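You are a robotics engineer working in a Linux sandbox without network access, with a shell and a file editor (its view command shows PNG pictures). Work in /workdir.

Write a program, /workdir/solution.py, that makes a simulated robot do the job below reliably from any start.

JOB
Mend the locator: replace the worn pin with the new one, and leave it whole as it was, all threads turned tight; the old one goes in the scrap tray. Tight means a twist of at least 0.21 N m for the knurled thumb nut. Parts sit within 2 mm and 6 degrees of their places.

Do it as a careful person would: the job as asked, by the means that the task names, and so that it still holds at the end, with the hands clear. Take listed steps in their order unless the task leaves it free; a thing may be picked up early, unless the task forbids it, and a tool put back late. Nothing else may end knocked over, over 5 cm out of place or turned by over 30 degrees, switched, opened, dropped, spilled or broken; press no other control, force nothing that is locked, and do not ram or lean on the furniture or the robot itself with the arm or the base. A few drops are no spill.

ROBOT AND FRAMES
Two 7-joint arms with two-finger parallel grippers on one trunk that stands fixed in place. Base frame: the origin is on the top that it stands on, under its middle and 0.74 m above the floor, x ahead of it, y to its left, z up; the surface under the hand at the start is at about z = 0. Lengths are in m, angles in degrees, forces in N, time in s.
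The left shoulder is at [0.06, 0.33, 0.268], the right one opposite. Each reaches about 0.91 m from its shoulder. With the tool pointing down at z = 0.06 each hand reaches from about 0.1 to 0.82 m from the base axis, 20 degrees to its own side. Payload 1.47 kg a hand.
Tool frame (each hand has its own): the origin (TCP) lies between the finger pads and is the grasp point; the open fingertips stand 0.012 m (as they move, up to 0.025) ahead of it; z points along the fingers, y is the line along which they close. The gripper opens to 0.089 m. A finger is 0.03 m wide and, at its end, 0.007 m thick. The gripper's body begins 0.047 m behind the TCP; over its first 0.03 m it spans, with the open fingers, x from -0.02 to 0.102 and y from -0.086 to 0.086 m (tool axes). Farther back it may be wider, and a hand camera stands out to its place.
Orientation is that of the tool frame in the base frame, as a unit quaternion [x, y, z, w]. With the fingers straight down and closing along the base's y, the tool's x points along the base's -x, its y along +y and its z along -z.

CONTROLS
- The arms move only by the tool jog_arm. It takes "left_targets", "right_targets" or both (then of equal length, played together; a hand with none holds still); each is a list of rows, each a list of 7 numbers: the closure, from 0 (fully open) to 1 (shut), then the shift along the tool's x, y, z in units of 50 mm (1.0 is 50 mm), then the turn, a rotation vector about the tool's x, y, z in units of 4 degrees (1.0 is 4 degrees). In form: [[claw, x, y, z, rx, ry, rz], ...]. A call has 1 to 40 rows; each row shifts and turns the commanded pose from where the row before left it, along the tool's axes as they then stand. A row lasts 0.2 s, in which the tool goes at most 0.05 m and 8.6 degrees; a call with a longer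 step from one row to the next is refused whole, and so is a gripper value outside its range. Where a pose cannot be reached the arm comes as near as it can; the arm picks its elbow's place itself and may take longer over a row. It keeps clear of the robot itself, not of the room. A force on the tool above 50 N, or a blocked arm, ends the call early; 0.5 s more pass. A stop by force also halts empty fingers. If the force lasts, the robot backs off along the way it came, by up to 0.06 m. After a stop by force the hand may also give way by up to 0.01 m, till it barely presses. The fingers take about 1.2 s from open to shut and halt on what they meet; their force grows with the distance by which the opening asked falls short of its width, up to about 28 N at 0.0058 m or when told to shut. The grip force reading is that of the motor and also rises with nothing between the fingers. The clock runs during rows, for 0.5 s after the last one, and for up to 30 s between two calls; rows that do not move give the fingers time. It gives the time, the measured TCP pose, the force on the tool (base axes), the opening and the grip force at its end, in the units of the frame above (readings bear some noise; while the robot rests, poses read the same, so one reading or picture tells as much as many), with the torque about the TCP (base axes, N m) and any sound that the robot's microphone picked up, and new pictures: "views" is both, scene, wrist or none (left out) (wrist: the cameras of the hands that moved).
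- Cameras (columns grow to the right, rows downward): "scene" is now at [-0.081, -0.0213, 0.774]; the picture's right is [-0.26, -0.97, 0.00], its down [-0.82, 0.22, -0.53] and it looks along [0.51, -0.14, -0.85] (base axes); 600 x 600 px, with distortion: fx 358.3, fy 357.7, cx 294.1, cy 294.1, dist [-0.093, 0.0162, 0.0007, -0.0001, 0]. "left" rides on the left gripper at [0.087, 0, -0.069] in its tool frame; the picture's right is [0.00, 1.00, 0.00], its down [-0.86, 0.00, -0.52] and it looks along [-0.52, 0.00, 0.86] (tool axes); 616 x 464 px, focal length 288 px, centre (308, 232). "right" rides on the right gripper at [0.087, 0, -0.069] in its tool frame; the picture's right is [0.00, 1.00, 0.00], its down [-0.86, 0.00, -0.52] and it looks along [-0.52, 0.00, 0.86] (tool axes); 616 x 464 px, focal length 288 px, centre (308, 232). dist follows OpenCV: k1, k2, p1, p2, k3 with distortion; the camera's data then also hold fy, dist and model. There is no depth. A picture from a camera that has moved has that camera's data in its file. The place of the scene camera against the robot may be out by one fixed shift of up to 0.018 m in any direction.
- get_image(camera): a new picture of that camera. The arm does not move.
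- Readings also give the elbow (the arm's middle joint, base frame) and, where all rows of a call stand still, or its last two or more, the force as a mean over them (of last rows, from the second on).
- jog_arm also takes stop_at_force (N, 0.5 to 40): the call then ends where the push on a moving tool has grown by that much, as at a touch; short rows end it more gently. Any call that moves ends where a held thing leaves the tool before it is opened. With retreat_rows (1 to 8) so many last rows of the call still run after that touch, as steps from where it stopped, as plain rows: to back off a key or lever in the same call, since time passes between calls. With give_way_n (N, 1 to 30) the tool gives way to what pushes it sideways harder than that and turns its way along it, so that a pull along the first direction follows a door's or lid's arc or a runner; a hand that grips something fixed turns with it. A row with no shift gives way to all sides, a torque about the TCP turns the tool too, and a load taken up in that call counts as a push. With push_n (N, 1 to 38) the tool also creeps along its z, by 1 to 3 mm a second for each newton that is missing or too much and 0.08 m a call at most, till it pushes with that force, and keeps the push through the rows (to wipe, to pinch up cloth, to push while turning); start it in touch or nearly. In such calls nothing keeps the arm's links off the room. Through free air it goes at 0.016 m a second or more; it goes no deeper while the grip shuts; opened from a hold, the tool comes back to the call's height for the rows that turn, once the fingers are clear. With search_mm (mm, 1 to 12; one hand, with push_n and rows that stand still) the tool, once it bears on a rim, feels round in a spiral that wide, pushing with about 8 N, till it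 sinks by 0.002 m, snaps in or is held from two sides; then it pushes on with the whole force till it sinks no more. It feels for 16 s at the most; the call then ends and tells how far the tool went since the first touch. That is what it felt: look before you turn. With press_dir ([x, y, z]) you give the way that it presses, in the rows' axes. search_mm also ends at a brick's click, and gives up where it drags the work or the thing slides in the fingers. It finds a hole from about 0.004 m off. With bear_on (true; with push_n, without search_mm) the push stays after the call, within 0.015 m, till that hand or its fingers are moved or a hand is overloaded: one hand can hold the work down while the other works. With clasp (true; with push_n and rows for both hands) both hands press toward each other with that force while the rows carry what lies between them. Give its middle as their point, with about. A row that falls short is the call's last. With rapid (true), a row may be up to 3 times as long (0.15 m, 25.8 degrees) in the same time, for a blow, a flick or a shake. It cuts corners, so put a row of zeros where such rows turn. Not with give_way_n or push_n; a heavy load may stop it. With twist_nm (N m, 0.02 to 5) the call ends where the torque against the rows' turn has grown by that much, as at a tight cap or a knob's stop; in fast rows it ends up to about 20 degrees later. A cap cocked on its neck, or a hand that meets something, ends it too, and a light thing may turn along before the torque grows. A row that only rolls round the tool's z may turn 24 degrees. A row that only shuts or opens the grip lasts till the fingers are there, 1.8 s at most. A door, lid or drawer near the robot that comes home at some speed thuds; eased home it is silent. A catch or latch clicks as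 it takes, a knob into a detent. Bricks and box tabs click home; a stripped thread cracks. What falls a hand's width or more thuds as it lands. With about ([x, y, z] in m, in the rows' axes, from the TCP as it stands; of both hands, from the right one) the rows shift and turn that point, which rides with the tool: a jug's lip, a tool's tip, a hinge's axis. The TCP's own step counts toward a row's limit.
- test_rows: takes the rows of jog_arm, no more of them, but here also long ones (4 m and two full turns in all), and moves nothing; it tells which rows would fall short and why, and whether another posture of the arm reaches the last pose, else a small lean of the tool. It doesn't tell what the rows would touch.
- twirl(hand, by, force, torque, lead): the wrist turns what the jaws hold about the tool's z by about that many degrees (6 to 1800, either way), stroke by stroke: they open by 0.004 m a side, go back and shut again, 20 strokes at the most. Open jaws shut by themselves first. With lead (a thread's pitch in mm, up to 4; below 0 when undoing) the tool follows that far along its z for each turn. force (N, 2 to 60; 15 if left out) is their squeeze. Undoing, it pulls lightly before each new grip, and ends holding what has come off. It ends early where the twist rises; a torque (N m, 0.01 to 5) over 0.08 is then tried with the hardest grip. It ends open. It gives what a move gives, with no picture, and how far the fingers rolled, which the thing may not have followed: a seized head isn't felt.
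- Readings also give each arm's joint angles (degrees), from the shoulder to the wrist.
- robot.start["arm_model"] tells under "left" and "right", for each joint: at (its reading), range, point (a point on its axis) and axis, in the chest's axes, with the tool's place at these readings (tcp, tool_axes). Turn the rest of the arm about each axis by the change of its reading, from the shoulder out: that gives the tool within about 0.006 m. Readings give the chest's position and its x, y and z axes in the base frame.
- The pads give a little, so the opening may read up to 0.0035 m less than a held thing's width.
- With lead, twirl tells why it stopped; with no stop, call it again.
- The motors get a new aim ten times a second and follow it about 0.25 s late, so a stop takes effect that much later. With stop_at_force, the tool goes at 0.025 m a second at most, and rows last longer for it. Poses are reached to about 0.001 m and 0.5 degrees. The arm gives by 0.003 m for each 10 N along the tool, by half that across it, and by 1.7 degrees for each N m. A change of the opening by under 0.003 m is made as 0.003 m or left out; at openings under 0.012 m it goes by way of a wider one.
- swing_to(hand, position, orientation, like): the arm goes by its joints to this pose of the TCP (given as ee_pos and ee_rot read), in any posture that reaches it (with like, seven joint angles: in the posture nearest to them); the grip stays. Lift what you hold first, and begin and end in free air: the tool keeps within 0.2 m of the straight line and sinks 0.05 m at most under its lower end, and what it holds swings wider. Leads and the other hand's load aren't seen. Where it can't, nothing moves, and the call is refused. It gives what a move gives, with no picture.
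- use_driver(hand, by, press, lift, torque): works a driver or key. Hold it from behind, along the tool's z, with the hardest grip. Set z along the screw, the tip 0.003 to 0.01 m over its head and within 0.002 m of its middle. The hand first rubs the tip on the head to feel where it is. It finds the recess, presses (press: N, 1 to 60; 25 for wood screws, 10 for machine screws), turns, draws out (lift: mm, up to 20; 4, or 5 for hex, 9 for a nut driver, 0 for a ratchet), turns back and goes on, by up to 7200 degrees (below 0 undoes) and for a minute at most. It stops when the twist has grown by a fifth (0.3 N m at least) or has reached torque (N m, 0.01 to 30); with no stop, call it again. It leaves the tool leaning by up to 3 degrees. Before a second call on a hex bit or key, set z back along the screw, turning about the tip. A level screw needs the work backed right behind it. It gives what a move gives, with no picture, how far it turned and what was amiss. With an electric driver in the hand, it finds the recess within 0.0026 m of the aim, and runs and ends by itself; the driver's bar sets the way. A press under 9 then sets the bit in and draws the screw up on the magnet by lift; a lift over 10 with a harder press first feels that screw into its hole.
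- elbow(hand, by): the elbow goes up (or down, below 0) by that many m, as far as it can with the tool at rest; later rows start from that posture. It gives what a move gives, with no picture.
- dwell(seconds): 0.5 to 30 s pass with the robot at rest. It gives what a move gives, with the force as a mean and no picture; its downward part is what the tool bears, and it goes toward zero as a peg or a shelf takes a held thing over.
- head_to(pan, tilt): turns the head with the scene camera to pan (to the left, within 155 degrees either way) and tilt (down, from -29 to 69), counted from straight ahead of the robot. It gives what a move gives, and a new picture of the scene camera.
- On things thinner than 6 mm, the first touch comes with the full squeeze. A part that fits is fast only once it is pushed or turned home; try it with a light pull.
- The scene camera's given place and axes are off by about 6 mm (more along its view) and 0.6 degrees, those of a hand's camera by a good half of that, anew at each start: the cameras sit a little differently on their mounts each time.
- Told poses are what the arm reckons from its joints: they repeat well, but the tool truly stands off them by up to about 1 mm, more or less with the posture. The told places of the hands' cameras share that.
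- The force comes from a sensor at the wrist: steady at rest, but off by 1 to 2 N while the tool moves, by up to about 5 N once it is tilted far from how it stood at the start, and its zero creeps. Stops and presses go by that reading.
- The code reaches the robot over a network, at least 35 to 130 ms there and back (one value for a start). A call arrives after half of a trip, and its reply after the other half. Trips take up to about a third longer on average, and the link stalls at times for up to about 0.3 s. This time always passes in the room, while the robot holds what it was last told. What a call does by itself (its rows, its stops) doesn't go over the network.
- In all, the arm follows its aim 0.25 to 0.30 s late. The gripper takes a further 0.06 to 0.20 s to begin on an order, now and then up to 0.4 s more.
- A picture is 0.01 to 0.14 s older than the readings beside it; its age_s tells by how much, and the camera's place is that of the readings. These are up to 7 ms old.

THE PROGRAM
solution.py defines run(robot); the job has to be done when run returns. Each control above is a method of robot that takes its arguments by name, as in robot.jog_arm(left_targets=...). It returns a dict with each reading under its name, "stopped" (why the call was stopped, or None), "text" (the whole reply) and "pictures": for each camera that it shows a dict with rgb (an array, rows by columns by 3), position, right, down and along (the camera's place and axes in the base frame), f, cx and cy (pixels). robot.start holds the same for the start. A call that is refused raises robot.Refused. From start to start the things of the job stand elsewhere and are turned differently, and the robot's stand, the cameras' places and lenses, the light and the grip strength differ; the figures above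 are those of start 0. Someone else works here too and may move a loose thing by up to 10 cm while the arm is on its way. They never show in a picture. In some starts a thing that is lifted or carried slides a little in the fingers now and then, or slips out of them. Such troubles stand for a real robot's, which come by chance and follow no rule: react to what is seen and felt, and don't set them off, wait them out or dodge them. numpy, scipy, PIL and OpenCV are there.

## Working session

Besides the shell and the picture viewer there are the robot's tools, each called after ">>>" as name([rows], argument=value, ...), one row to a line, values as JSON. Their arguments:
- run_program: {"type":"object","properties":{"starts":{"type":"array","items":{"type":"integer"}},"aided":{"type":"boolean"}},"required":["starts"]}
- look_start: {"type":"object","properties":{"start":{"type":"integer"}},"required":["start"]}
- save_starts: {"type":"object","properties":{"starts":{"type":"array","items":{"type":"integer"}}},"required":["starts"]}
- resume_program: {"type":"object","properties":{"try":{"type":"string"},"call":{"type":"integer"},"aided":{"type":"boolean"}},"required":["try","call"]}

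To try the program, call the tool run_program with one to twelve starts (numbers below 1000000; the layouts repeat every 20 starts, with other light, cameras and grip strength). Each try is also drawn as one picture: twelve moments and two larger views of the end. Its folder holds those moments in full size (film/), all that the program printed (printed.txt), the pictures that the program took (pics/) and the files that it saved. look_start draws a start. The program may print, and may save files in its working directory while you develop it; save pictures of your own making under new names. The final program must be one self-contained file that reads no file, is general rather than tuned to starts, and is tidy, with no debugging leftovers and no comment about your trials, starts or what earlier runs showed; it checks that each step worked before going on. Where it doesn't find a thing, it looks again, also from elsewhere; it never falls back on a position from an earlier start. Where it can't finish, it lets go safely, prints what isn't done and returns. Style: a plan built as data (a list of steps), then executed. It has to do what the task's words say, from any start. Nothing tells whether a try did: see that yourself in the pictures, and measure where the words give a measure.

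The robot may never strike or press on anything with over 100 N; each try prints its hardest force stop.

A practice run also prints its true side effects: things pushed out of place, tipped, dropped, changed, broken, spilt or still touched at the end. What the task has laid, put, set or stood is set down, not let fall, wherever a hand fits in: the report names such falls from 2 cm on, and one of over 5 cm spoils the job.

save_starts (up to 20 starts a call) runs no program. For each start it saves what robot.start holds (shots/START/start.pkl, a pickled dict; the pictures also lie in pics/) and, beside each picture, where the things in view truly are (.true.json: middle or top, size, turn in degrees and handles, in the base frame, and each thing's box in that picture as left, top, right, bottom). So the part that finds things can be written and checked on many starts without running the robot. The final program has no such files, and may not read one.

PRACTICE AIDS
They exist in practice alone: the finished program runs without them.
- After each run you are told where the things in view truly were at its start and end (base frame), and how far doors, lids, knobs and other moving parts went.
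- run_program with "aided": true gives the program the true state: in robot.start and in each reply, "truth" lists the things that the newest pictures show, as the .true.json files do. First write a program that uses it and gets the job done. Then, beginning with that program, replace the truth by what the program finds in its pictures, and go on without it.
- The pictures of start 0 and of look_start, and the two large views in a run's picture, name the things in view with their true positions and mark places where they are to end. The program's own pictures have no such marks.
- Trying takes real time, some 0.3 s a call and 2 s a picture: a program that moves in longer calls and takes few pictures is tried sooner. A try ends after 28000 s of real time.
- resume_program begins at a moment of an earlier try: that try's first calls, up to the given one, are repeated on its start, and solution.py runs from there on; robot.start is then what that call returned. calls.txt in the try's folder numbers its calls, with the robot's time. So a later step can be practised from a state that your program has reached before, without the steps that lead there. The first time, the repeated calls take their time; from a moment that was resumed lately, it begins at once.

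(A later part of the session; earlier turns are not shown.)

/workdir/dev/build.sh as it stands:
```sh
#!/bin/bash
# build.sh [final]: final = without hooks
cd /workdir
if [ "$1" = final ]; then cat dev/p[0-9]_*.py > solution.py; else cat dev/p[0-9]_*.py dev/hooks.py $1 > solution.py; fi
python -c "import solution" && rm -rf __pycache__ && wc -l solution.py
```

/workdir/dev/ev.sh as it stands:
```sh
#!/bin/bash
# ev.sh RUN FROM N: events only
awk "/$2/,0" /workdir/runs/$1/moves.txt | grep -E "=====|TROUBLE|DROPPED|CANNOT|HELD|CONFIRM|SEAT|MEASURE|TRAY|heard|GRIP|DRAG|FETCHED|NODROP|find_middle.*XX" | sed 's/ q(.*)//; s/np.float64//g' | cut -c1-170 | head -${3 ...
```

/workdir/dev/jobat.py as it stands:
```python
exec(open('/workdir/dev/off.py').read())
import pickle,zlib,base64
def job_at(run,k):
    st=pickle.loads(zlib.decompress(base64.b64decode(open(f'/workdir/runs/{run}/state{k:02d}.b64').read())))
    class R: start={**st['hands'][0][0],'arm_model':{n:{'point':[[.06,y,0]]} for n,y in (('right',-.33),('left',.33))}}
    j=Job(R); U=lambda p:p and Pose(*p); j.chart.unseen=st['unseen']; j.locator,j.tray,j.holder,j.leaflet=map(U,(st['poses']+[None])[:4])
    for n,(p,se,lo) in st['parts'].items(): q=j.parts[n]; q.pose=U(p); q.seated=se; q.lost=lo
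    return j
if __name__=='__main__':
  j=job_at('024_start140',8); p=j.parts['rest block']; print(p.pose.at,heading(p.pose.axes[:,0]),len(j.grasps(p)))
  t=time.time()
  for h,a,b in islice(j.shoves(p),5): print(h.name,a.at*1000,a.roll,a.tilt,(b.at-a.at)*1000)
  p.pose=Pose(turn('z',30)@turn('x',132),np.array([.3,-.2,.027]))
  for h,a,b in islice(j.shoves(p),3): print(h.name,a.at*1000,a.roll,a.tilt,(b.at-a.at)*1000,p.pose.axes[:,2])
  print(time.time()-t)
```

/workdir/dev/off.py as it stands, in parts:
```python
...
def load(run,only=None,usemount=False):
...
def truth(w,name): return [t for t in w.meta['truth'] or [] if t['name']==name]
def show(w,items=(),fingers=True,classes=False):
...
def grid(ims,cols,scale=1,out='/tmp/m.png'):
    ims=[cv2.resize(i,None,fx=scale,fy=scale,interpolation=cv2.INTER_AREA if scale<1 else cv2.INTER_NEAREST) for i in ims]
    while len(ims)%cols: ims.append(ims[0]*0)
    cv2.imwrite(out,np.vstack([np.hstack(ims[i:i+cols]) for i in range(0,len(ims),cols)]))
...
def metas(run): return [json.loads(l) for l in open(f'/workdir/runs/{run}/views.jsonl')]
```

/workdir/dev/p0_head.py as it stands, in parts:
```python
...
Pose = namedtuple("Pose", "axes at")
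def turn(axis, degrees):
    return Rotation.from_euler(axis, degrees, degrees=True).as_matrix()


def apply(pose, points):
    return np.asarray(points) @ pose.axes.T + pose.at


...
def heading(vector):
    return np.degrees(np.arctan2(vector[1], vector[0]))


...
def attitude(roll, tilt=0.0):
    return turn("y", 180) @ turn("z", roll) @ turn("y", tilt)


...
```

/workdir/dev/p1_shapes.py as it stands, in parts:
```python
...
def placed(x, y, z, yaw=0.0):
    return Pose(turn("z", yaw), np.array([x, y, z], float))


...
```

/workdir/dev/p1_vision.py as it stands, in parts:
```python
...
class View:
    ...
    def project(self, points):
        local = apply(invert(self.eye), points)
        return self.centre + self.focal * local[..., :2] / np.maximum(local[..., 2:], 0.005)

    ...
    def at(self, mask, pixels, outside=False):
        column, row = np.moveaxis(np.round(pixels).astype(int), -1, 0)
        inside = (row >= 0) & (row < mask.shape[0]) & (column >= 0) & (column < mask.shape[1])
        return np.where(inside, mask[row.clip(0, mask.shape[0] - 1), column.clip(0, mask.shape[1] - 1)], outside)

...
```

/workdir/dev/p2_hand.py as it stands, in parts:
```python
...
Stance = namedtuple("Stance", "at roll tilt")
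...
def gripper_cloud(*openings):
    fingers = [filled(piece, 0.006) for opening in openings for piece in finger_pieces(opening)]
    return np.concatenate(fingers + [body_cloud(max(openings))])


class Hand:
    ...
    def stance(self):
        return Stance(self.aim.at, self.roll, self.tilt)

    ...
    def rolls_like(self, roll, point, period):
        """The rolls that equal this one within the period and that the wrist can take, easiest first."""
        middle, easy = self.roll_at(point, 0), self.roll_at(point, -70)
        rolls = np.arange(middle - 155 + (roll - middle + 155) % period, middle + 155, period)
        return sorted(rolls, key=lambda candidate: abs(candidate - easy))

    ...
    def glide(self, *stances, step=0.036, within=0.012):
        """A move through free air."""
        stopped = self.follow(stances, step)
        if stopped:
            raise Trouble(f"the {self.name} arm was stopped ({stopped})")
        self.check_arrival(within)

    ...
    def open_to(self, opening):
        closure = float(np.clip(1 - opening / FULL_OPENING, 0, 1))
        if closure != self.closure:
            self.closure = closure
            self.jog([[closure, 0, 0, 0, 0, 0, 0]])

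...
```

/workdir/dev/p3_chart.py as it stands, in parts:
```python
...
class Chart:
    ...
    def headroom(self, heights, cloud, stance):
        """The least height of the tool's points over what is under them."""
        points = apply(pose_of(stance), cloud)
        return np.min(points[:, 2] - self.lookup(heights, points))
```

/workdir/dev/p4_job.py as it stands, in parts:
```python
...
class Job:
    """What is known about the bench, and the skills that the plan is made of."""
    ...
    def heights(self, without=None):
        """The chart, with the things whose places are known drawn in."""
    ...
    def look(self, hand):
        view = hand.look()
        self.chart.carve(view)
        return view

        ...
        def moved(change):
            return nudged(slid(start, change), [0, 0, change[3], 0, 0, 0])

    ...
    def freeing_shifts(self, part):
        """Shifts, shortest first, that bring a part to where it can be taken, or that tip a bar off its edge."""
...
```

```bash
cd /workdir && awk '/fetch 1 base/,0' runs/045_start4006/moves.txt | grep -v "settle<\|CANNOT\|VIEW" | sed -n '12,46p' | cut -c1-175; echo; grep -B9 -A4 "TROUBLE the right arm fell" runs/045_start4009/moves.txt | cut -c1-200
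```

```text
[389] open_to<approach<take r (220.2 147.3 212.3) r-146.4 t-0.1 F(-0.2 0.1 -0.2) T-0.01 w48.4 q(33 9 40 111 -7 62 110)  
[391] travel<approach<take r (63.0 140.0 143.4) r-149.9 t-30.2 F(0.1 0.3 0.1) T0.02 w48.4 q(33 3 47 134 42 41 78)  
[391] CONFIRM first nut True ov0.95 sh0.93 d(0.4 -0.0 0.0) (56.7 143.9 18.0) yaw178.9 up(0.00 0.00 -1.00) ERR(-0.3 -0.1 0.0) yaw-88.1 ttilt180
[399] feel<take<fetch r (63.6 140.2 31.6) r-149.8 t-29.7 F(0.0 0.1 0.2) T0.01 w48.4 q(38 25 45 137 35 18 76)  
[402] open_to<take<fetch r (63.7 140.2 32.0) r-149.9 t-29.6 F(-0.4 0.0 0.6) T0.01 w26.0 q(37 25 45 137 35 18 76)  
[402] GRIP first nut w26.0 r210 t-30
[402] HELD first nut 0.82 d(-0.3 0.0 0.1) hold(5.6 0.0 26.7) lean150.4 ERR(-0.4 -0.5 0.1) yaw-84.2 ttilt180
[406] feel<take<fetch r (62.0 140.8 110.1) r-149.9 t-29.6 F(0.2 0.3 -1.0) T0.02 w26.0 q(33 9 50 136 40 33 78)  
[406] HELD first nut 0.80 d(-0.0 0.0 -0.1) hold(5.6 0.0 26.6) lean150.5 ERR(-0.1 0.1 0.3) yaw-85.2 ttilt180
[415] travel<set_down<fetch r (369.8 -250.1 38.0) r74.9 t60.3 F(-0.3 -0.1 -0.9) T-0.06 w26.0 q(78 -89 -109 140 -41 62 -90)  
[415] HELD first nut 0.71 d(0.1 0.0 -0.0) hold(5.7 0.0 26.5) lean150.4 ERR(-0.1 -0.0 -0.2) yaw0.9 ttilt90
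[417] feel<lower<set_down r (369.9 -249.2 25.7) r74.9 t60.3 F(-0.6 0.3 0.6) T-0.07 w26.0 q(79 -89 -111 139 -42 62 -91) stopped in row 5 (right hand): t 
[418] open_to<let_go<lower r (369.9 -249.2 25.6) r74.9 t60.3 F(-0.5 0.2 -0.1) T-0.07 w44.0 q(79 -89 -111 139 -42 62 -91)  
[420] let_go<lower<set_down r (369.8 -249.1 73.6) r74.9 t60.3 F(-0.1 0.1 -0.7) T-0.04 w44.0 q(77 -87 -104 141 -37 64 -88)  
[420] CONFIRM first nut True ov0.93 sh0.89 d(0.1 -1.1 0.0) (366.4 -236.9 14.0) yaw13.9 up(-0.24 0.97 0.00) ERR(0.3 -0.1 1.0) yaw-0.1 ttilt90
[422] open_to<approach<take r (369.9 -249.1 73.3) r74.9 t60.3 F(-0.2 0.2 -0.4) T-0.03 w48.0 q(77 -88 -104 141 -37 64 -88)  
[426] travel<approach<take r (364.4 -227.9 73.7) r76.5 t-30.2 F(-0.4 0.0 0.0) T0.04 w48.0 q(120 -22 -84 148 -56 66 -27)  
[426] CONFIRM first nut True ov0.94 sh0.92 d(-0.4 1.1 0.0) (366.0 -235.8 14.0) yaw13.6 up(-0.24 0.97 0.00) ERR(-0.1 1.0 1.0) yaw-0.4 ttilt90
[429] feel<take<fetch r (364.1 -226.5 36.6) r76.4 t-30.1 F(-0.4 -0.1 -0.2) T0.05 w48.0 q(136 -22 -103 147 -60 61 -22)  
[432] open_to<take<fetch r (364.2 -226.4 36.6) r76.4 t-30.1 F(-0.9 -0.1 0.8) T0.06 w26.0 q(136 -22 -103 147 -60 61 -22)  
[432] GRIP first nut w26.0 r76 t-30
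[432] HELD first nut 0.61 d(0.2 0.0 -0.1) hold(13.7 0.0 18.2) lean59.9 ERR(-0.7 1.3 1.0) yaw-0.3 ttilt90
[434] feel<take<fetch r (364.0 -226.8 69.9) r76.4 t-30.1 F(-0.3 0.2 -0.6) T0.04 w26.0 q(121 -20 -86 148 -55 64 -27)  
[434] HELD first nut 0.63 d(0.1 0.0 0.1) hold(13.7 0.0 18.4) lean59.9 ERR(-0.9 1.9 1.1) yaw-0.2 ttilt90
[438] travel<set_down<fetch r (372.6 -259.9 25.5) r76.5 t60.3 F(-2.6 -0.6 4.3) T-0.04 w26.0 q(79 -86 -111 139 -39 60 -93)  
[438] HELD first nut 0.84 d(0.1 0.0 0.1) hold(13.8 0.0 18.4) lean59.8 ERR(0.3 -0.7 1.4) yaw83.3 ttilt1
[439] feel<lower<set_down r (372.6 -260.0 25.5) r76.6 t60.4 F(-0.9 -0.5 0.6) T-0.09 w26.0 q(79 -86 -111 139 -39 60 -93) stopped in row 2 (right hand): t 
[439] TROUBLE something is in the way under the first nut
[441] feel<recover r (373.4 -260.4 43.3) r76.6 t59.9 F(-0.3 -0.1 -1.2) T-0.07 w26.0 q(78 -85 -109 140 -38 61 -92)  
[442] travel<set_down<fetch r (373.5 -260.0 25.5) r76.5 t59.6 F(-2.4 -1.5 3.7) T0.00 w26.0 q(79 -86 -111 139 -39 60 -93)  
[442] HELD first nut 0.86 d(-0.1 0.0 0.2) hold(13.7 0.0 18.6) lean59.8 ERR(0.2 -0.7 0.9) yaw83.3 ttilt1
[443] feel<lower<set_down r (373.6 -259.9 25.6) r76.5 t59.4 F(-0.7 0.0 0.5) T-0.07 w26.0 q(79 -86 -111 139 -39 60 -93) stopped in row 2 (right hand): t 
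[443] TROUBLE something is in the way under the first nut
[445] feel<recover<stand_back r (373.1 -260.0 43.6) r76.6 t59.3 F(-0.3 0.1 -1.0) T-0.06 w26.0 q(78 -85 -108 140 -38 60 -92)  
[446] travel<set_down<stand_back r (372.9 -259.8 25.6) r76.5 t60.3 F(-1.4 -0.6 3.5) T0.00 w26.0 q(79 -86 -111 139 -39 60 -93)  

[335] travel<set_down<fetch r (430.7 -209.0 41.0) r165.4 t-30.1 F(-0.7 0.1 -0.6) T-0.01 w25.8 q(40 64 -43 78 -146 -84 158)  
[335] VIEW 50 check_grip<lower<set_down
[335] HELD first nut 0.53 d(-0.0 0.0 -0.1) hold(-4.5 0.0 18.8) lean-30.2 ERR(0.9 0.6 -0.0) yaw37.4 ttilt0
[337] feel<lower<set_down r (430.3 -209.3 29.1) r165.3 t-30.2 F(-0.9 0.3 0.7) T-0.02 w25.8 q(40 65 -43 78 -146 -83 157) stopped in row 5 (right hand): t 
[338] open_to<let_go<lower r (430.3 -209.4 29.0) r165.3 t-30.2 F(-0.6 0.0 0.2) T-0.03 w43.9 q(40 65 -43 78 -146 -83 157)  
[340] let_go<lower<set_down r (430.4 -209.4 67.5) r165.3 t-30.2 F(-0.8 0.2 -0.3) T-0.01 w43.9 q(41 61 -45 79 -147 -86 157)  
[340] VIEW 51 set_down<fetch
[340] CONFIRM first nut True ov0.95 sh0.94 d(0.2 -0.4 0.0) (417.7 -213.1 0.0) yaw-60.5 up(0.00 0.00 1.00) ERR(0.7 -0.1 0.0) yaw37.5 ttilt0
[342] unwind<park<make_way r (430.3 -209.2 196.1) r165.3 t-29.8 F(-0.5 0.1 -0.1) T-0.02 w43.9 q(26 43 -15 74 -171 -95 176)  
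[342] TROUBLE the right arm fell short of its aim
[343] feel<recover r (430.2 -209.4 195.6) r165.5 t-29.9 F(-0.6 0.0 -0.2) T-0.02 w43.9 q(26 43 -15 74 -171 -95 176)  
[344] unwind<park<make_way r (430.0 -209.8 200.5) r165.5 t-29.3 F(-0.6 0.2 0.0) T-0.01 w43.9 q(26 42 -15 74 -171 -95 175)  
[352] open_to<approach<take r (280.0 -480.1 360.1) r114.2 t-0.1 F(-0.5 0.1 0.1) T0.00 w47.9 q(15 -50 -28 129 -21 97 -73)  
[357] travel<approach<take r (419.0 -212.7 59.5) r89.8 t0.2 F(-0.6 0.0 0.4) T0.00 w47.9 q(42 1 -24 148 1 31 -73)  
```

```bash
cd /workdir && cat > dev/moved.py <<'E'
# when did the leaflet / tray / holder move: moved.py RUN
import json,sys,numpy as np
for run in sys.argv[1:]:
    last={}
    for l in open(f'/workdir/runs/{run}/views.jsonl'):
        v=json.loads(l)
        for t in v['truth'] or []:
            if t['name'] in('leaflet','scrap tray'):
                c=np.array(t['centre']); n=t['name']
                if n in last and np.abs(c-last[n][0]).max()>.0015: print(run,n,'moved',np.round((c-last[n][0])*1000),'between',round(last[n][1]),round(v['time']),v['who'])
                last[n]=(c,v['time'])
E
python dev/moved.py $(ls runs | grep ^045); dev/ev.sh 045_start4009 "fetch 0" 150 | grep -v "HELD\|CONFIRM\|CANNOT" | cut -c1-150
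```

```text
045_start4005 scrap tray moved [2. 1. 0.] between 1423 1449 views_round<likely_places<search
045_start4005 scrap tray moved [ 4. 16.  0.] between 2203 2222 views_round<likely_places<search
045_start4009 leaflet moved [3. 0. 0.] between 381 392 views_round<examine<search
045_start4009 scrap tray moved [3. 5. 0.] between 724 739 views_round<likely_places<search
[226] ===== fetch 0 leaflet calls 135
[247] MEASURE first nut (457.2 41.8 10.5) (0) 0.91 (457.0 41.8 18.0) yaw-180.0 up(0.00 -0.00 -1.00) ERR(0.0 0.8 0.0) yaw-28.0 ttilt180
[262] GRIP first nut w27.2 r75 t-30
[284] GRIP first nut w25.8 r75 t0
[301] GRIP first nut w25.8 r76 t0
[329] GRIP first nut w25.8 r75 t60
[342] TROUBLE the right arm fell short of its aim
[362] GRIP first nut w27.5 r90 t0
[364] FETCHED first nut
[370] ===== drop 1 base calls 248
[379] GRIP first nut w27.5 r90 t0
[386] DROPPED first nut base (387 138 4) from 151 tilt 60
[387] open_to r (373.1 157.6 173.6) r-126.8 t60.1 F(-0.6 -0.4 -0.2) T0.13 w36.4  heard: thud
[388] ===== fetch 1 base calls 265
[400] MEASURE first nut (334.9 100.3 104.0) (0 30 116 132 138 142) None
[425] MEASURE first nut (478.3 56.3 14.0) (0 6 13 20 27 35) 0.87 (470.1 57.0 14.0) yaw84.2 up(0.99 -0.10 -0.00) ERR(0.1 0.1 1.0) yaw0.2 ttilt90
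[440] GRIP first nut w25.8 r6 t0
[465] GRIP first nut w25.5 r231 t-30
[487] GRIP first nut w25.8 r90 t0
[488] FETCHED first nut
[494] ===== drop 2 leaflet calls 344
[504] GRIP first nut w25.5 r90 t0
[505] TROUBLE the right hand lost what it held
[533] MEASURE first nut (489.6 -98.4 14.0) (0) 0.88 (488.9 -105.9 14.0) yaw3.9 up(-0.07 1.00 0.00) ERR(0.3 0.0 1.0) yaw0.9 ttilt90
[556] GRIP first nut w25.5 r86 t0
[573] GRIP first nut w25.5 r87 t0
[589] GRIP first nut w25.5 r87 t0
[617] GRIP first nut w25.8 r87 t60
[643] GRIP first nut w25.8 r90 t0
[645] NODROP leaflet
[645] ===== fetch 2 leaflet calls 480
[645] FETCHED first nut
[651] ===== drop 3 trayout calls 487
[661] GRIP first nut w25.5 r90 t0
[669] DROPPED first nut trayout (371 -160 4) from 38 tilt 0
[671] ===== fetch 3 trayout calls 503
[692] MEASURE first nut (454.3 -187.6 7.5) (0) 0.90 (454.2 -187.2 0.0) yaw-0.4 up(-0.00 0.00 1.00) ERR(0.2 -0.2 0.0) yaw23.6 ttilt0
[707] GRIP first nut w25.5 r90 t0
[708] FETCHED first nut
[714] ===== drop 4 corner calls 538
[722] GRIP first nut w25.5 r90 t0
[727] DROPPED first nut corner (385 -63 4) from 42 tilt 30
[729] ===== fetch 4 corner calls 553
[759] TRAY True 0.57 (326.1 -90.9 -0.0) yaw65.3 up(0.00 0.00 1.00)
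[759] MEASURE first nut (310.8 -50.5 10.5) (0 4 35) 0.82 (319.7 -52.2 10.1) yaw168.3 up(-0.72 0.15 0.68) ERR(0.2 0.1 0.3) yaw32.3 ttilt47
[773] GRIP first nut w25.8 r13 t-15
[792] GRIP first nut w27.2 r90 t0
```

```bash
cd /workdir && for r in 4005 4004; do dev/ev.sh 045_start$r "drop 0" 900 | grep -v "HELD\|CONFIRM\|CANNOT\|TRAY\|heard" | cut -c1-150 | awk '/not found/{n++} n<1' ; echo; done
```

```text
[209] ===== drop 0 leaflet calls 118
[218] GRIP first nut w26.7 r75 t0
[225] DROPPED first nut leaflet (447 205 4) from 46 tilt 0
[226] ===== fetch 0 leaflet calls 133
[260] MEASURE first nut (445.8 232.1 14.0) (0 6 13 20 27 35) 0.78 (451.3 226.5 14.0) yaw51.8 up(-0.79 0.62 0.00) ERR(0.3 -0.9 1.0) yaw-0.2 ttilt90
[277] GRIP first nut w26.1 r-141 t15
[304] GRIP first nut w26.1 r38 t-30
[338] GRIP first nut w26.7 r75 t0
[340] FETCHED first nut
[346] ===== drop 1 base calls 210
[354] GRIP first nut w25.5 r75 t0
[361] DROPPED first nut base (399 118 4) from 122 tilt 60
[363] ===== fetch 1 base calls 225
[378] MEASURE first nut (334.9 99.6 104.0) (0 30 116 132 138 142) None
[410] MEASURE first nut (399.5 212.1 14.0) (0) 0.86 (392.3 210.2 14.0) yaw101.6 up(0.98 0.20 -0.00) ERR(0.1 -0.0 1.0) yaw-0.4 ttilt90
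[434] GRIP first nut w25.5 r-12 t0
[461] GRIP first nut w26.1 r213 t-30
[485] GRIP first nut w26.1 r75 t0
[487] FETCHED first nut
[493] ===== drop 2 leaflet calls 309
[515] GRIP first nut w25.5 r75 t0
[519] DROPPED first nut leaflet (429 29 4) from 47 tilt 30
[521] ===== fetch 2 leaflet calls 328
[547] MEASURE first nut (416.6 31.5 14.0) (0 6 13 20) 0.82 (423.9 33.8 14.0) yaw101.4 up(-0.98 -0.20 -0.00) ERR(0.1 0.1 1.0) yaw-0.6 ttilt90
[562] GRIP first nut w18.0 r93 t60
[596] MEASURE first nut (332.0 -170.2 14.0) (0) 0.86 (339.3 -171.1 14.0) yaw-94.5 up(-1.00 0.08 0.00) ERR(-0.6 -0.4 1.0) yaw1.5 ttilt90
[620] GRIP first nut w26.1 r3 t-30
[628] TROUBLE something is in the way under the first nut
[632] TROUBLE something is in the way under the first nut
[635] TROUBLE something is in the way under the first nut
[662] GRIP first nut w27.6 r75 t0
[663] FETCHED first nut
[669] ===== drop 3 trayout calls 433
[678] GRIP first nut w27.6 r75 t0
[678] TROUBLE the right hand lost what it held
[705] MEASURE first nut (340.1 -174.2 7.5) (0) 0.93 (340.5 -173.6 0.0) yaw3.0 up(0.00 -0.00 1.00) ERR(-0.5 0.4 0.0) yaw67.0 ttilt0
[716] GRIP first nut w27.3 r75 t0
[723] DROPPED first nut trayout (469 -101 4) from 39 tilt 50
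[725] ===== fetch 3 trayout calls 479
[752] MEASURE first nut (439.9 -121.7 11.3) (0 35) 0.92 (438.9 -124.6 18.0) yaw179.9 up(0.00 0.00 -1.00) ERR(-0.1 0.4 0.0) yaw-51.1 ttilt180
[770] GRIP first nut w27.6 r30 t-30
[792] GRIP first nut w26.1 r74 t-30
[812] GRIP first nut w26.1 r75 t0
[814] FETCHED first nut
[820] ===== drop 4 corner calls 551
[830] GRIP first nut w25.5 r75 t0
[839] TROUBLE the right arm was stopped (stopped in row 24 (right hand): the arm was blocked; the commanded pose is now the measured one)
[846] DROPPED first nut corner (541 -211 4) from 39 tilt 0
[848] ===== fetch 4 corner calls 571
[870] MEASURE first nut (542.7 -214.5 7.5) (0 4 35) 0.45 (553.8 -209.8 18.0) yaw113.6 up(-0.92 -0.40 0.00) ERR(2.6 0.6 5.0) yaw47.6 ttilt0
[890] MEASURE first nut (161.8 388.8 14.0) (0 2) None
[902] MEASURE first nut (334.9 99.6 104.0) (0 30 116 132 138 142) None
[946] MEASURE first nut (506.2 140.9 14.0) (0 49 56 63 70 77 85 92 99 106 113) None
[961] MEASURE first nut (498.3 62.6 11.3) (0 56 63 70 77 85 92 99 106 113) None
[1001] MEASURE first nut (380.9 291.8 14.0) (0 28 33 98) 0.24 (383.0 296.1 42.0) yaw-59.1 up(0.86 0.51 0.00) ERR(55.7 158.7 -99.0) yaw29.9 ttilt0
[1027] MEASURE first nut (526.2 -144.9 -0.0) (0 4) 0.49 (536.0 -211.0 14.9) yaw-42.7 up(0.58 -0.36 0.73) ERR(-1.7 -0.2 8.5) yaw71.3 ttilt0

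[216] ===== drop 0 leaflet calls 117
[226] GRIP first nut w27.6 r120 t0
[232] DROPPED first nut leaflet (421 -36 4) from 34 tilt 60
[233] ===== fetch 0 leaflet calls 132
[259] MEASURE first nut (405.2 -33.6 7.5) (0 6 13) 0.85 (405.4 -33.0 24.0) yaw179.6 up(0.00 -0.00 -1.00) ERR(-0.6 0.0 6.0) yaw42.6 ttilt0
[273] GRIP first nut w25.9 r285 t-30
[318] MEASURE first nut (377.0 -388.1 14.0) (0) 0.89 (378.7 -380.2 14.0) yaw165.5 up(-0.25 -0.97 -0.00) ERR(-0.6 0.1 1.0) yaw0.5 ttilt90
[332] GRIP first nut w25.9 r105 t60
[354] GRIP first nut w27.6 r120 t0
[355] FETCHED first nut
[361] ===== drop 1 base calls 223
[370] GRIP first nut w27.6 r120 t0
[378] DROPPED first nut base (220 13 4) from 66 tilt 0
[380] ===== fetch 1 base calls 238
[402] MEASURE first nut (164.1 66.6 14.0) (0) 0.85 (162.3 59.1 14.0) yaw-3.1 up(0.05 1.00 0.00) ERR(-0.2 0.1 1.0) yaw0.9 ttilt90
[418] GRIP first nut w25.9 r92 t-30
[440] GRIP first nut w27.6 r120 t0
[442] FETCHED first nut
[448] ===== drop 2 leaflet calls 291
[457] GRIP first nut w27.6 r120 t0
[464] DROPPED first nut leaflet (431 -77 4) from 50 tilt 60
[466] ===== fetch 2 leaflet calls 308
[491] MEASURE first nut (475.2 -174.4 10.5) (0 4 35) 0.84 (475.3 -172.7 18.0) yaw-179.5 up(0.00 -0.00 -1.00) ERR(-0.7 -0.7 0.0) yaw17.5 ttilt180
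[512] GRIP first nut w28.0 r285 t0
[534] GRIP first nut w25.9 r180 t-30
[568] MEASURE first nut (373.3 -416.0 10.5) (0) 0.94 (373.2 -413.5 0.0) yaw-0.1 up(-0.00 0.00 1.00) ERR(-0.8 -0.5 0.0) yaw66.9 ttilt0
[580] GRIP first nut w27.6 r120 t0
[582] FETCHED first nut
[587] ===== drop 3 trayout calls 395
[596] GRIP first nut w27.3 r120 t0
[603] DROPPED first nut trayout (363 -281 4) from 43 tilt 50
[605] ===== fetch 3 trayout calls 411
[625] MEASURE first nut (336.2 -243.6 10.5) (0) 0.88 (336.5 -242.6 18.0) yaw179.1 up(-0.00 0.00 -1.00) ERR(-0.5 -0.6 0.0) yaw-51.9 ttilt180
[642] GRIP first nut w27.6 r90 t-30
[666] TROUBLE the fingers met something on their way to the first nut
[683] GRIP first nut w25.9 r91 t0
[700] GRIP first nut w25.5 r91 t0
[718] GRIP first nut w25.5 r91 t0
[741] GRIP first nut w25.9 r270 t-30
[764] GRIP first nut w27.6 r120 t0
[766] FETCHED first nut
[772] ===== drop 4 corner calls 546
[780] GRIP first nut w27.6 r120 t0
[788] DROPPED first nut corner (387 -304 4) from 41 tilt 60
[790] ===== fetch 4 corner calls 561
[810] MEASURE first nut (406.4 -311.5 14.0) (0 4 35) 0.34 (412.6 -305.9 18.0) yaw-39.0 up(-0.63 -0.78 -0.00) ERR(3.9 1.1 2.0) yaw-49.0 ttilt47
[827] MEASURE first nut (333.0 245.9 14.0) (0 28) 0.23 (337.4 190.0 42.0) yaw167.3 up(0.22 0.98 0.00) ERR(54.4 156.8 -99.0) yaw77.3 ttilt0
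[841] MEASURE first nut (284.8 -0.4 104.0) (0 30 116 132 138 142) None
[872] MEASURE first nut (477.4 31.8 11.3) (0 49 56 63 70 78 85 92 99 106 113) None
[886] MEASURE first nut (491.7 -43.1 14.0) (0 49 56 63 70 78 85 92 99 106 113) None
[931] MEASURE first nut (444.7 -267.4 -0.0) (0 4) 0.43 (402.5 -306.9 10.1) yaw-76.9 up(0.17 -0.71 0.68) ERR(1.0 0.7 0.3) yaw-86.9 ttilt47
```

```bash
cd /workdir && cat > /tmp/a.py <<'E'
exec(open('/workdir/dev/off.py').read())
ims=[]
for run,t0,t1,P in (('045_start4005',856,871,(.551,-.193,.013)),('045_start4004',798,811,(.403,-.314,.013))):
    ns=[v['n'] for v in metas(run) if t0<=v['time']<=t1 and 'examine' in v['who']]
    V=load(run,only=set(ns),usemount=True); print(run,ns,[ (t['centre'],t['tilt'],t['yaw']) for t in truth(V[ns[0]],'knurled thumb nut')])
    for cl in (False,True):
      for n in ns[:3]:
        c=np.array(min(truth(V[ns[0]],'knurled thumb nut'),key=lambda t:t['centre'][2])['centre'])
        x,y=V[n].project(c).astype(int); im=np.pad(show(V[n],classes=cl),((60,60),(60,60),(0,0)))
        ims.append(im[y+10:y+110,x+10:x+110])
grid(ims,6,2.5)
E
python /tmp/a.py
```

```text
045_start4005 [137, 138, 139] [([0.335, 0.142, 0.141], 0, -89.0), ([0.543, -0.214, 0.013], 0, -114.0)]
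045_start4004 [142, 143, 144] [([0.285, 0.042, 0.141], 0, -90.0), ([0.403, -0.314, 0.016], 47, -170.0)]
```

View /tmp/m.png

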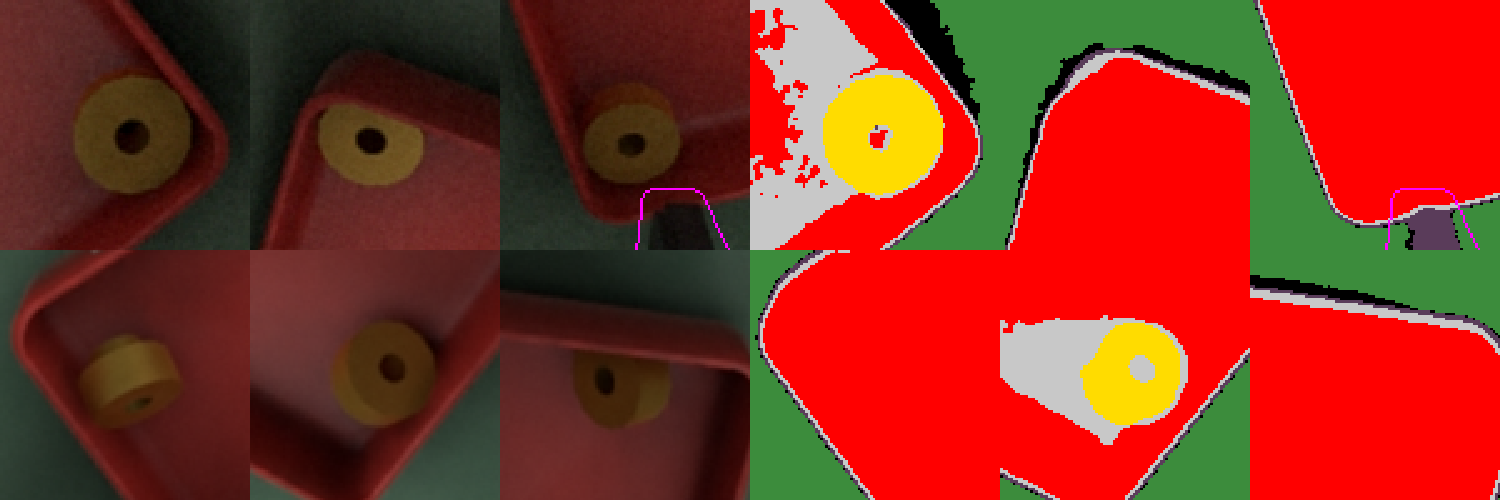

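```bash
cd /workdir && cat > /tmp/a.py <<'E'
exec(open('/workdir/dev/off.py').read())
ims=[];i2=[];i3=[]
for run,ns in (('045_start4005',[137,138,139]),('045_start4004',[142,143,144])):
    V=load(run,only=set(ns),usemount=True)
    for n in ns[:3]:
        w=V[n]; c=np.array(min(truth(w,'knurled thumb nut'),key=lambda t:t['centre'][2])['centre'])
        x,y=w.project(c).astype(int); crop=lambda im:np.pad(im,((60,60),(60,60),(0,0)))[y+10:y+110,x+10:x+110]
        sm=cv2.GaussianBlur(w.rgb,(0,0),1.)+6; r,g,b=np.moveaxis(np.log(sm/w.camera.table),-1,0); r,b=r-g,b-g
        ims.append(crop(show(w))); m=lambda k:np.repeat((k*255).astype(np.uint8)[...,None],3,2)
        i2.append(crop(m(w.masks['brass']))); i3.append(crop(m((b<-.22)&(r>.12)&(r<.85)|(b<-.3)&(r>.12))))
        if n in(137,139,142,144):
            print(n,'r',r[y-24:y+25:4,x].round(2)); print('    b',b[y-24:y+25:4,x].round(2))
grid(ims+i2+i3,6,2)
E
python /tmp/a.py
```

```text
137 r [1.05 0.8  0.47 0.48 0.48 0.48 0.54 1.38 1.3  0.5  0.52 0.51 0.52]
    b [-0.09 -0.74 -0.7  -0.7  -0.69 -0.59 -0.14  0.12 -0.21 -0.6  -0.77 -0.67 -0.63]
139 r [1.31 1.22 0.97 0.95 0.65 0.53 0.56 0.65 0.63 0.57 0.57 0.63 1.33]
    b [ 0.15  0.06 -0.59 -0.8  -0.74 -0.72 -0.69 -0.68 -0.86 -0.76 -0.77 -0.75 -0.41]
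142 r [1.12 1.06 0.73 0.56 0.52 0.52 0.52 0.52 0.82 0.78 0.96 1.17 1.55]
    b [ 0.13  0.12 -0.41 -0.65 -0.65 -0.66 -0.66 -0.6  -0.76 -0.75 -0.78 -0.22  0.07]
144 r [0.96 1.23 1.32 1.28 1.07 0.84 0.83 0.81 0.8  0.81 0.81 0.93 1.06]
    b [ 0.04  0.04  0.05  0.08 -0.33 -0.85 -0.85 -0.83 -0.85 -0.85 -0.82 -0.16  0.14]
```

View /tmp/m.png

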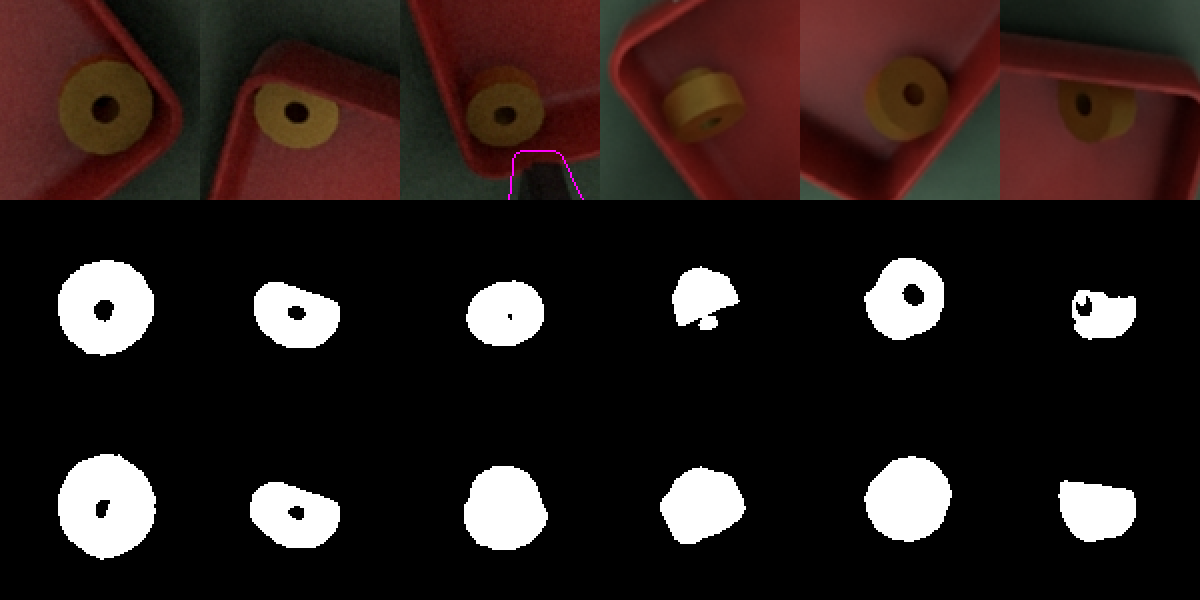

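```bash
cd /workdir && cat > /tmp/a.py <<'E'
exec(open('/workdir/dev/off.py').read())
runs=sorted(os.path.basename(r) for p in ('036','037','041') for r in glob.glob(f'/workdir/runs/{p}_*'))
res=[]
for run in runs:
    V=load(run,only={2,3,6,7,9,12,16,19,30,33,36,40})
    for n,w in V.items():
        sm=cv2.GaussianBlur(w.rgb,(0,0),1.)+6; r,g,b=np.moveaxis(np.log(sm/w.camera.table),-1,0); r,b=r-g,b-g
        new=(b<-.35)&(r>=.85); new=cv2.morphologyEx(new.astype(np.uint8),cv2.MORPH_OPEN,np.ones((2,2),np.uint8))
        if new.sum(): im=show(w); im[new>0]=(255,255,0); res.append((int(new.sum()),run,n,im))
res.sort(key=lambda r:-r[0]); print(len(res),[r[:3] for r in res[:12]]); grid([r[3] for r in res[:6]],3,.7)
E
python /tmp/a.py
```

```text
7 [(13, '037_start1009', 12), (12, '041_start2014', 40), (11, '037_start218', 5), (10, '037_start214', 40), (8, '041_start2013', 40), (7, '037_start212', 40), (4, '037_start216', 5)]
```

View /tmp/m.png

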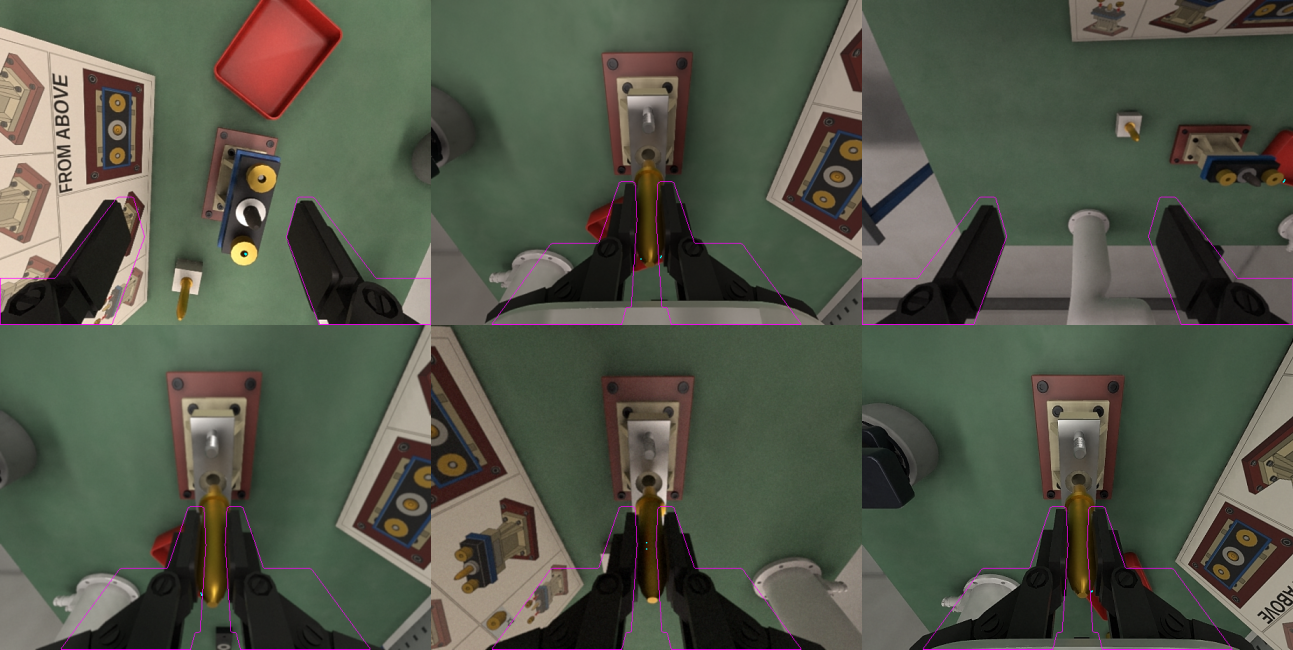

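```bash
cd /workdir && dev/ev.sh 045_start4001 "fetch 1" 30 | cut -c1-150; dev/ev.sh 045_start4015 "fetch 0" 12 | cut -c1-150; ls runs/045_start4001/state* runs/045_start4015/state*
```

```text
[364] ===== fetch 1 base calls 219
[383] MEASURE first nut (335.3 50.3 104.0) (0 30 116 132 138 142) 0.62 (409.8 52.4 6.1) yaw-171.1 up(-0.72 -0.11 0.68) ERR(1.3 0.4 3.3) yaw70.9 ttilt0
[383] TROUBLE no hand can get at the first nut
[424] MEASURE first nut (402.1 51.5 10.5) (0 14 30) 0.65 (401.1 51.0 0.0) yaw-0.6 up(0.00 -0.00 1.00) ERR(-0.9 -0.0 0.0) yaw61.4 ttilt0
[424] TROUBLE no hand can get at the first nut
[470] MEASURE first nut (402.0 51.8 10.5) (0 14 30) 0.63 (401.1 51.1 0.0) yaw-2.3 up(-0.00 0.00 1.00) ERR(-0.9 0.1 0.0) yaw59.7 ttilt0
[470] TROUBLE no hand can get at the first nut
[508] MEASURE first nut (399.7 53.4 11.3) (0 14 30) 0.55 (401.1 51.2 0.0) yaw-2.1 up(-0.00 -0.00 1.00) ERR(-0.9 0.2 0.0) yaw59.9 ttilt0
[508] TROUBLE no hand can get at the first nut
[548] MEASURE first nut (402.0 51.9 10.5) (0 14 30) 0.66 (400.9 51.2 0.0) yaw-2.2 up(0.00 -0.00 1.00) ERR(-1.1 0.2 0.0) yaw59.8 ttilt0
[548] TROUBLE no hand can get at the first nut
[594] MEASURE first nut (401.9 51.8 10.5) (0 14 30) 0.65 (401.0 51.0 0.0) yaw-1.7 up(0.00 -0.00 1.00) ERR(-1.0 0.0 0.0) yaw60.3 ttilt0
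[594] TROUBLE no hand can get at the first nut
[633] MEASURE first nut (401.8 51.9 10.5) (0 14 30) 0.62 (401.1 51.0 0.0) yaw-2.6 up(-0.00 0.00 1.00) ERR(-0.9 -0.0 0.0) yaw59.4 ttilt0
[633] TROUBLE no hand can get at the first nut
[672] MEASURE first nut (399.5 53.5 11.3) (0 14 30) 0.56 (401.0 51.1 0.0) yaw-1.8 up(0.00 -0.00 1.00) ERR(-1.0 0.1 0.0) yaw60.2 ttilt0
[672] TROUBLE no hand can get at the first nut
[232] ===== fetch 0 leaflet calls 132
[254] MEASURE first nut (350.4 2.4 14.0) (0 14) 0.55 (357.3 5.6 14.0) yaw112.5 up(-0.92 -0.38 0.00) ERR(-0.0 0.2 1.0) yaw-1.5 ttilt90
[254] TROUBLE no hand can get at the first nut
[290] MEASURE first nut (349.9 2.5 14.0) (0 14) 0.55 (357.2 5.9 14.0) yaw112.8 up(-0.92 -0.39 0.00) ERR(-0.1 0.4 1.0) yaw-1.2 ttilt90
[290] TROUBLE no hand can get at the first nut
[331] MEASURE first nut (350.0 1.4 14.0) (0 14) 0.54 (357.5 4.6 14.0) yaw-69.4 up(-0.94 -0.35 0.00) ERR(0.1 -0.6 1.0) yaw-3.4 ttilt90
[331] TROUBLE no hand can get at the first nut
[365] MEASURE first nut (349.9 2.0 14.0) (0 14) 0.54 (357.3 4.6 14.0) yaw110.6 up(-0.94 -0.35 -0.00) ERR(-0.1 -0.6 1.0) yaw-3.4 ttilt90
[365] TROUBLE no hand can get at the first nut
[398] MEASURE first nut (349.9 1.8 14.0) (0 14) 0.54 (357.4 4.7 14.0) yaw-67.8 up(-0.93 -0.38 0.00) ERR(0.1 -0.6 1.0) yaw-1.8 ttilt90
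[398] TROUBLE no hand can get at the first nut
[439] MEASURE first nut (349.6 1.9 14.0) (0 14) 0.55 (357.3 5.3 14.0) yaw-67.2 up(-0.92 -0.39 -0.00) ERR(-0.0 -0.2 1.0) yaw-1.2 ttilt90
runs/045_start4001/state00.b64
runs/045_start4001/state01.b64
runs/045_start4001/state02.b64
runs/045_start4001/state03.b64
runs/045_start4001/state04.b64
runs/045_start4001/state05.b64
runs/045_start4015/state00.b64
runs/045_start4015/state01.b64
runs/045_start4015/state02.b64
runs/045_start4015/state03.b64
```

```bash
cd /workdir && cat > /tmp/a.py <<'E'
import sys
src=open('/workdir/dev/jobat.py').read().split("if __name__")[0]; exec(src)
for run,k,pose in (('045_start4001',5,placed(.401,.051,0)),('045_start4015',3,Pose(turn('z',202)@turn('y',90),np.array([.3573,.0056,.014])))):
    j=job_at(run,k); p=j.parts['first nut']; p.pose=pose; p.lost=False
    print(run,'foot',j.leaflet.at,heading(j.leaflet.axes[:,0]),[ (s*1000).round()[:2] for s in j.freeing_shifts(p)])
    H=j.heights(without=p); cl=gripper_cloud(0); mid=apply(pose,p.body.mean(0))
    for tilt in (-45,-30,-15,0,15,30,45,60):
        row=[]
        for roll in range(0,360,15):
            tool=cl@attitude(roll,tilt).T; tip=tool[tool[:,2]<tool[:,2].min()+.001].mean(0)
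            row.append(j.chart.headroom(H,cl,Stance(mid+[.007,0,.005]-tip,roll,tilt))*1000)
        print(f'{tilt:4d}',' '.join(f'{r:4.0f}' for r in row))
E
python /tmp/a.py; ls runs/044_start3009/film
```

```text
045_start4001 foot [0.49 0.13 0.  ] -1.388746940601073 [array([20.,  0.]), array([17., 10.]), array([10., 17.]), array([ 10., -17.]), array([ 17., -10.]), array([40.,  0.]), array([35., 20.]), array([20., 35.]), array([ 20., -35.]), array([ 35., -20.]), array([70.,  0.]), array([61., 35.]), array([35., 61.]), array([ 0., 70.]), array([ -0., -70.]), array([ 35., -61.]), array([ 61., -35.]), array([50., 87.]), array([  0., 100.]), array([  -0., -100.]), array([ 50., -87.]), array([ 70., 121.]), array([  0., 140.]), array([  -0., -140.]), array([  70., -121.])]
 -45  -70  -71  -71  -71  -64  -52  -59  -81  -80  -96 -101 -109 -109 -109 -102  -96  -90  -81  -59  -52  -64  -71  -71  -71
 -30 -120 -120 -113 -113 -101  -82  -64  -48  -37  -46  -75  -75  -66  -75  -75  -66  -37  -48  -64  -64  -95 -101 -100 -120
 -15 -105 -105  -92  -89  -91  -57  -54  -51  -46  -43  -24   -2    5   -2  -24  -43  -46  -51  -54  -60  -91  -81 -102 -105
   0  -87  -87  -68  -68  -68  -54  -54  -54  -54  -52  -48  -33  -15  -15  -48  -52  -54  -54  -54  -54  -54  -60  -87  -87
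  15  -67  -67  -48  -48  -46  -51  -54  -60  -91  -65  -65  -54  -54  -65  -65  -65  -91  -57  -54  -51  -46  -43  -45  -67
  30  -66  -75  -75  -66  -37  -48  -64  -64  -95 -101  -81  -82  -84  -78  -81 -101  -95  -82  -64  -48  -37  -46  -75  -75
  45 -161 -161 -161 -153 -113  -46  -77  -87  -99 -114 -114 -106 -106 -106 -114 -114  -99  -95  -77  -46 -105 -153 -161 -161
  60 -216 -216 -216 -216 -178  -31  -84 -104  -98 -121 -131 -131 -131 -131 -131 -121 -112 -112  -75  -31 -182 -211 -216 -216
045_start4015 foot [0.41 0.13 0.  ] -2.4018209657312046 [array([ -0., -20.]), array([40.,  0.]), array([ -0., -40.]), array([ 20., -35.]), array([35., 61.]), array([ 0., 70.]), array([ -0., -70.]), array([ 35., -61.]), array([  0., 100.]), array([  -0., -100.]), array([  0., 140.]), array([  -0., -140.])]
 -45 -225 -225  -74  -66  -59  -52  -54  -84  -75  -91 -100 -104 -104 -104  -97  -91  -81  -84  -56  -52  -59  -66  -74 -222
 -30 -115 -115 -108 -108  -90  -77  -77  -48  -41 -110 -211 -220 -220 -220 -220 -182  -32  -48  -59  -59  -96  -96 -110 -115
 -15 -100 -100  -87  -87  -86  -52  -67  -49  -41  -38  -35 -145  -24 -145  -35  -38  -41  -49  -49  -55  -86  -76  -97 -100
   0  -82  -82  -63  -63  -80  -49  -49  -80  -80  -47  -43  -28  -10  -16  -47  -47  -80  -49  -49  -80  -80  -55  -82  -82
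  15  -62  -65  -65  -43  -43  -49  -49  -55  -86  -60  -60  -60  -49  -60  -60  -57  -86  -52  -67  -49  -41  -38  -65  -62
  30 -110 -120 -130 -130  -32  -48  -59  -59  -96  -96  -77  -77  -73  -73  -76  -96  -90  -77  -77  -48  -41 -110 -130 -120
  45 -181 -189 -189 -189  -18  -42  -72  -82  -94 -109 -109 -109 -101 -109 -109 -109  -90  -90  -75  -42 -140 -181 -189 -189
  60 -229 -229 -234 -234  -56  -23  -79  -99  -93 -116 -126 -126 -126 -126 -126 -107 -107 -107  -70  -16 -206 -229 -234 -229
00_0s.png
01_48s.png
02_74s.png
03_114s.png
04_165s.png
05_204s.png
06_289s.png
07_359s.png
08_495s.png
09_684s.png
10_762s.png
11_880s.png
```

```bash
cd /workdir && cat > /tmp/shape.py <<'E'

def run(robot):
    j=Job(robot); R,L=j.hands
    j.hands=[R,L]
    R.glide(R.stance._replace(at=np.array([.30,-.16,.40]))); 
    L.glide(L.stance._replace(at=np.array([.30,.30,.42])))
    L.glide(Stance(np.array([.30,.22,.47]),L.rolls_like(90,np.array([.3,.3,0]),360)[0],-55),within=.1)
    R.glide(R.stance._replace(at=np.array([.30,-.16,.33])))
    k=0
    for op in (0.0,0.04):
        R.open_to(op)
        for roll in (0,90,180,270):
            R.glide(R.stance._replace(roll=R.rolls_like(roll,R.aim.at,360)[0]),within=.1) if R.rolls_like(roll,R.aim.at,360) else None
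            v=L.look()
            with open('hand.jsonl','a') as o: print(_json.dumps(dict(n=v.number,axes=R.pose.axes.tolist(),at=R.pose.at.tolist(),op=R.opening)),file=o)
E
dev/build.sh /tmp/shape.py
```

```text
1734 solution.py
```

>>> run_program(starts=[18], aided=true)

```text
start 18: the program ran to its end; ended at 43 s after 22 calls; force stops 0; side effects: none; picture: runs/046_start18/film.png
truly, at the start (base frame, m): new pin middle [0.39, 0.25, 0.053], turned -90.0 degrees; blue keeper plate middle [0.335, 0.05, 0.11], turned -90.0 degrees; black rest block middle [0.335, 0.05, 0.127], turned -90.0 degrees; knurled thumb nut middle [0.335, 0.092, 0.141], turned -90.0 degrees; knurled thumb nut middle [0.335, 0.008, 0.141], turned -90.0 degrees; worn pin middle [0.335, 0.05, 0.124], turned -90.0 degrees; loc scrap top [0.298, -0.168, 0.004], turned -105.0 degrees; scrap tray middle [0.298, -0.168, 0.018], turned -105.0 degrees; leaflet middle [0.652, 0.165, 0.133], turned -89.0 degrees
truly, at the end (base frame, m): new pin middle [0.39, 0.25, 0.053], turned -90.0 degrees; blue keeper plate middle [0.335, 0.05, 0.11], turned -90.0 degrees; black rest block middle [0.335, 0.05, 0.127], turned -90.0 degrees; knurled thumb nut middle [0.335, 0.092, 0.141], turned -90.0 degrees; knurled thumb nut middle [0.335, 0.008, 0.141], turned -90.0 degrees; worn pin middle [0.335, 0.05, 0.124], turned -90.0 degrees; loc scrap top [0.298, -0.168, 0.004], turned -105.0 degrees; scrap tray middle [0.298, -0.168, 0.018], turned -105.0 degrees
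```

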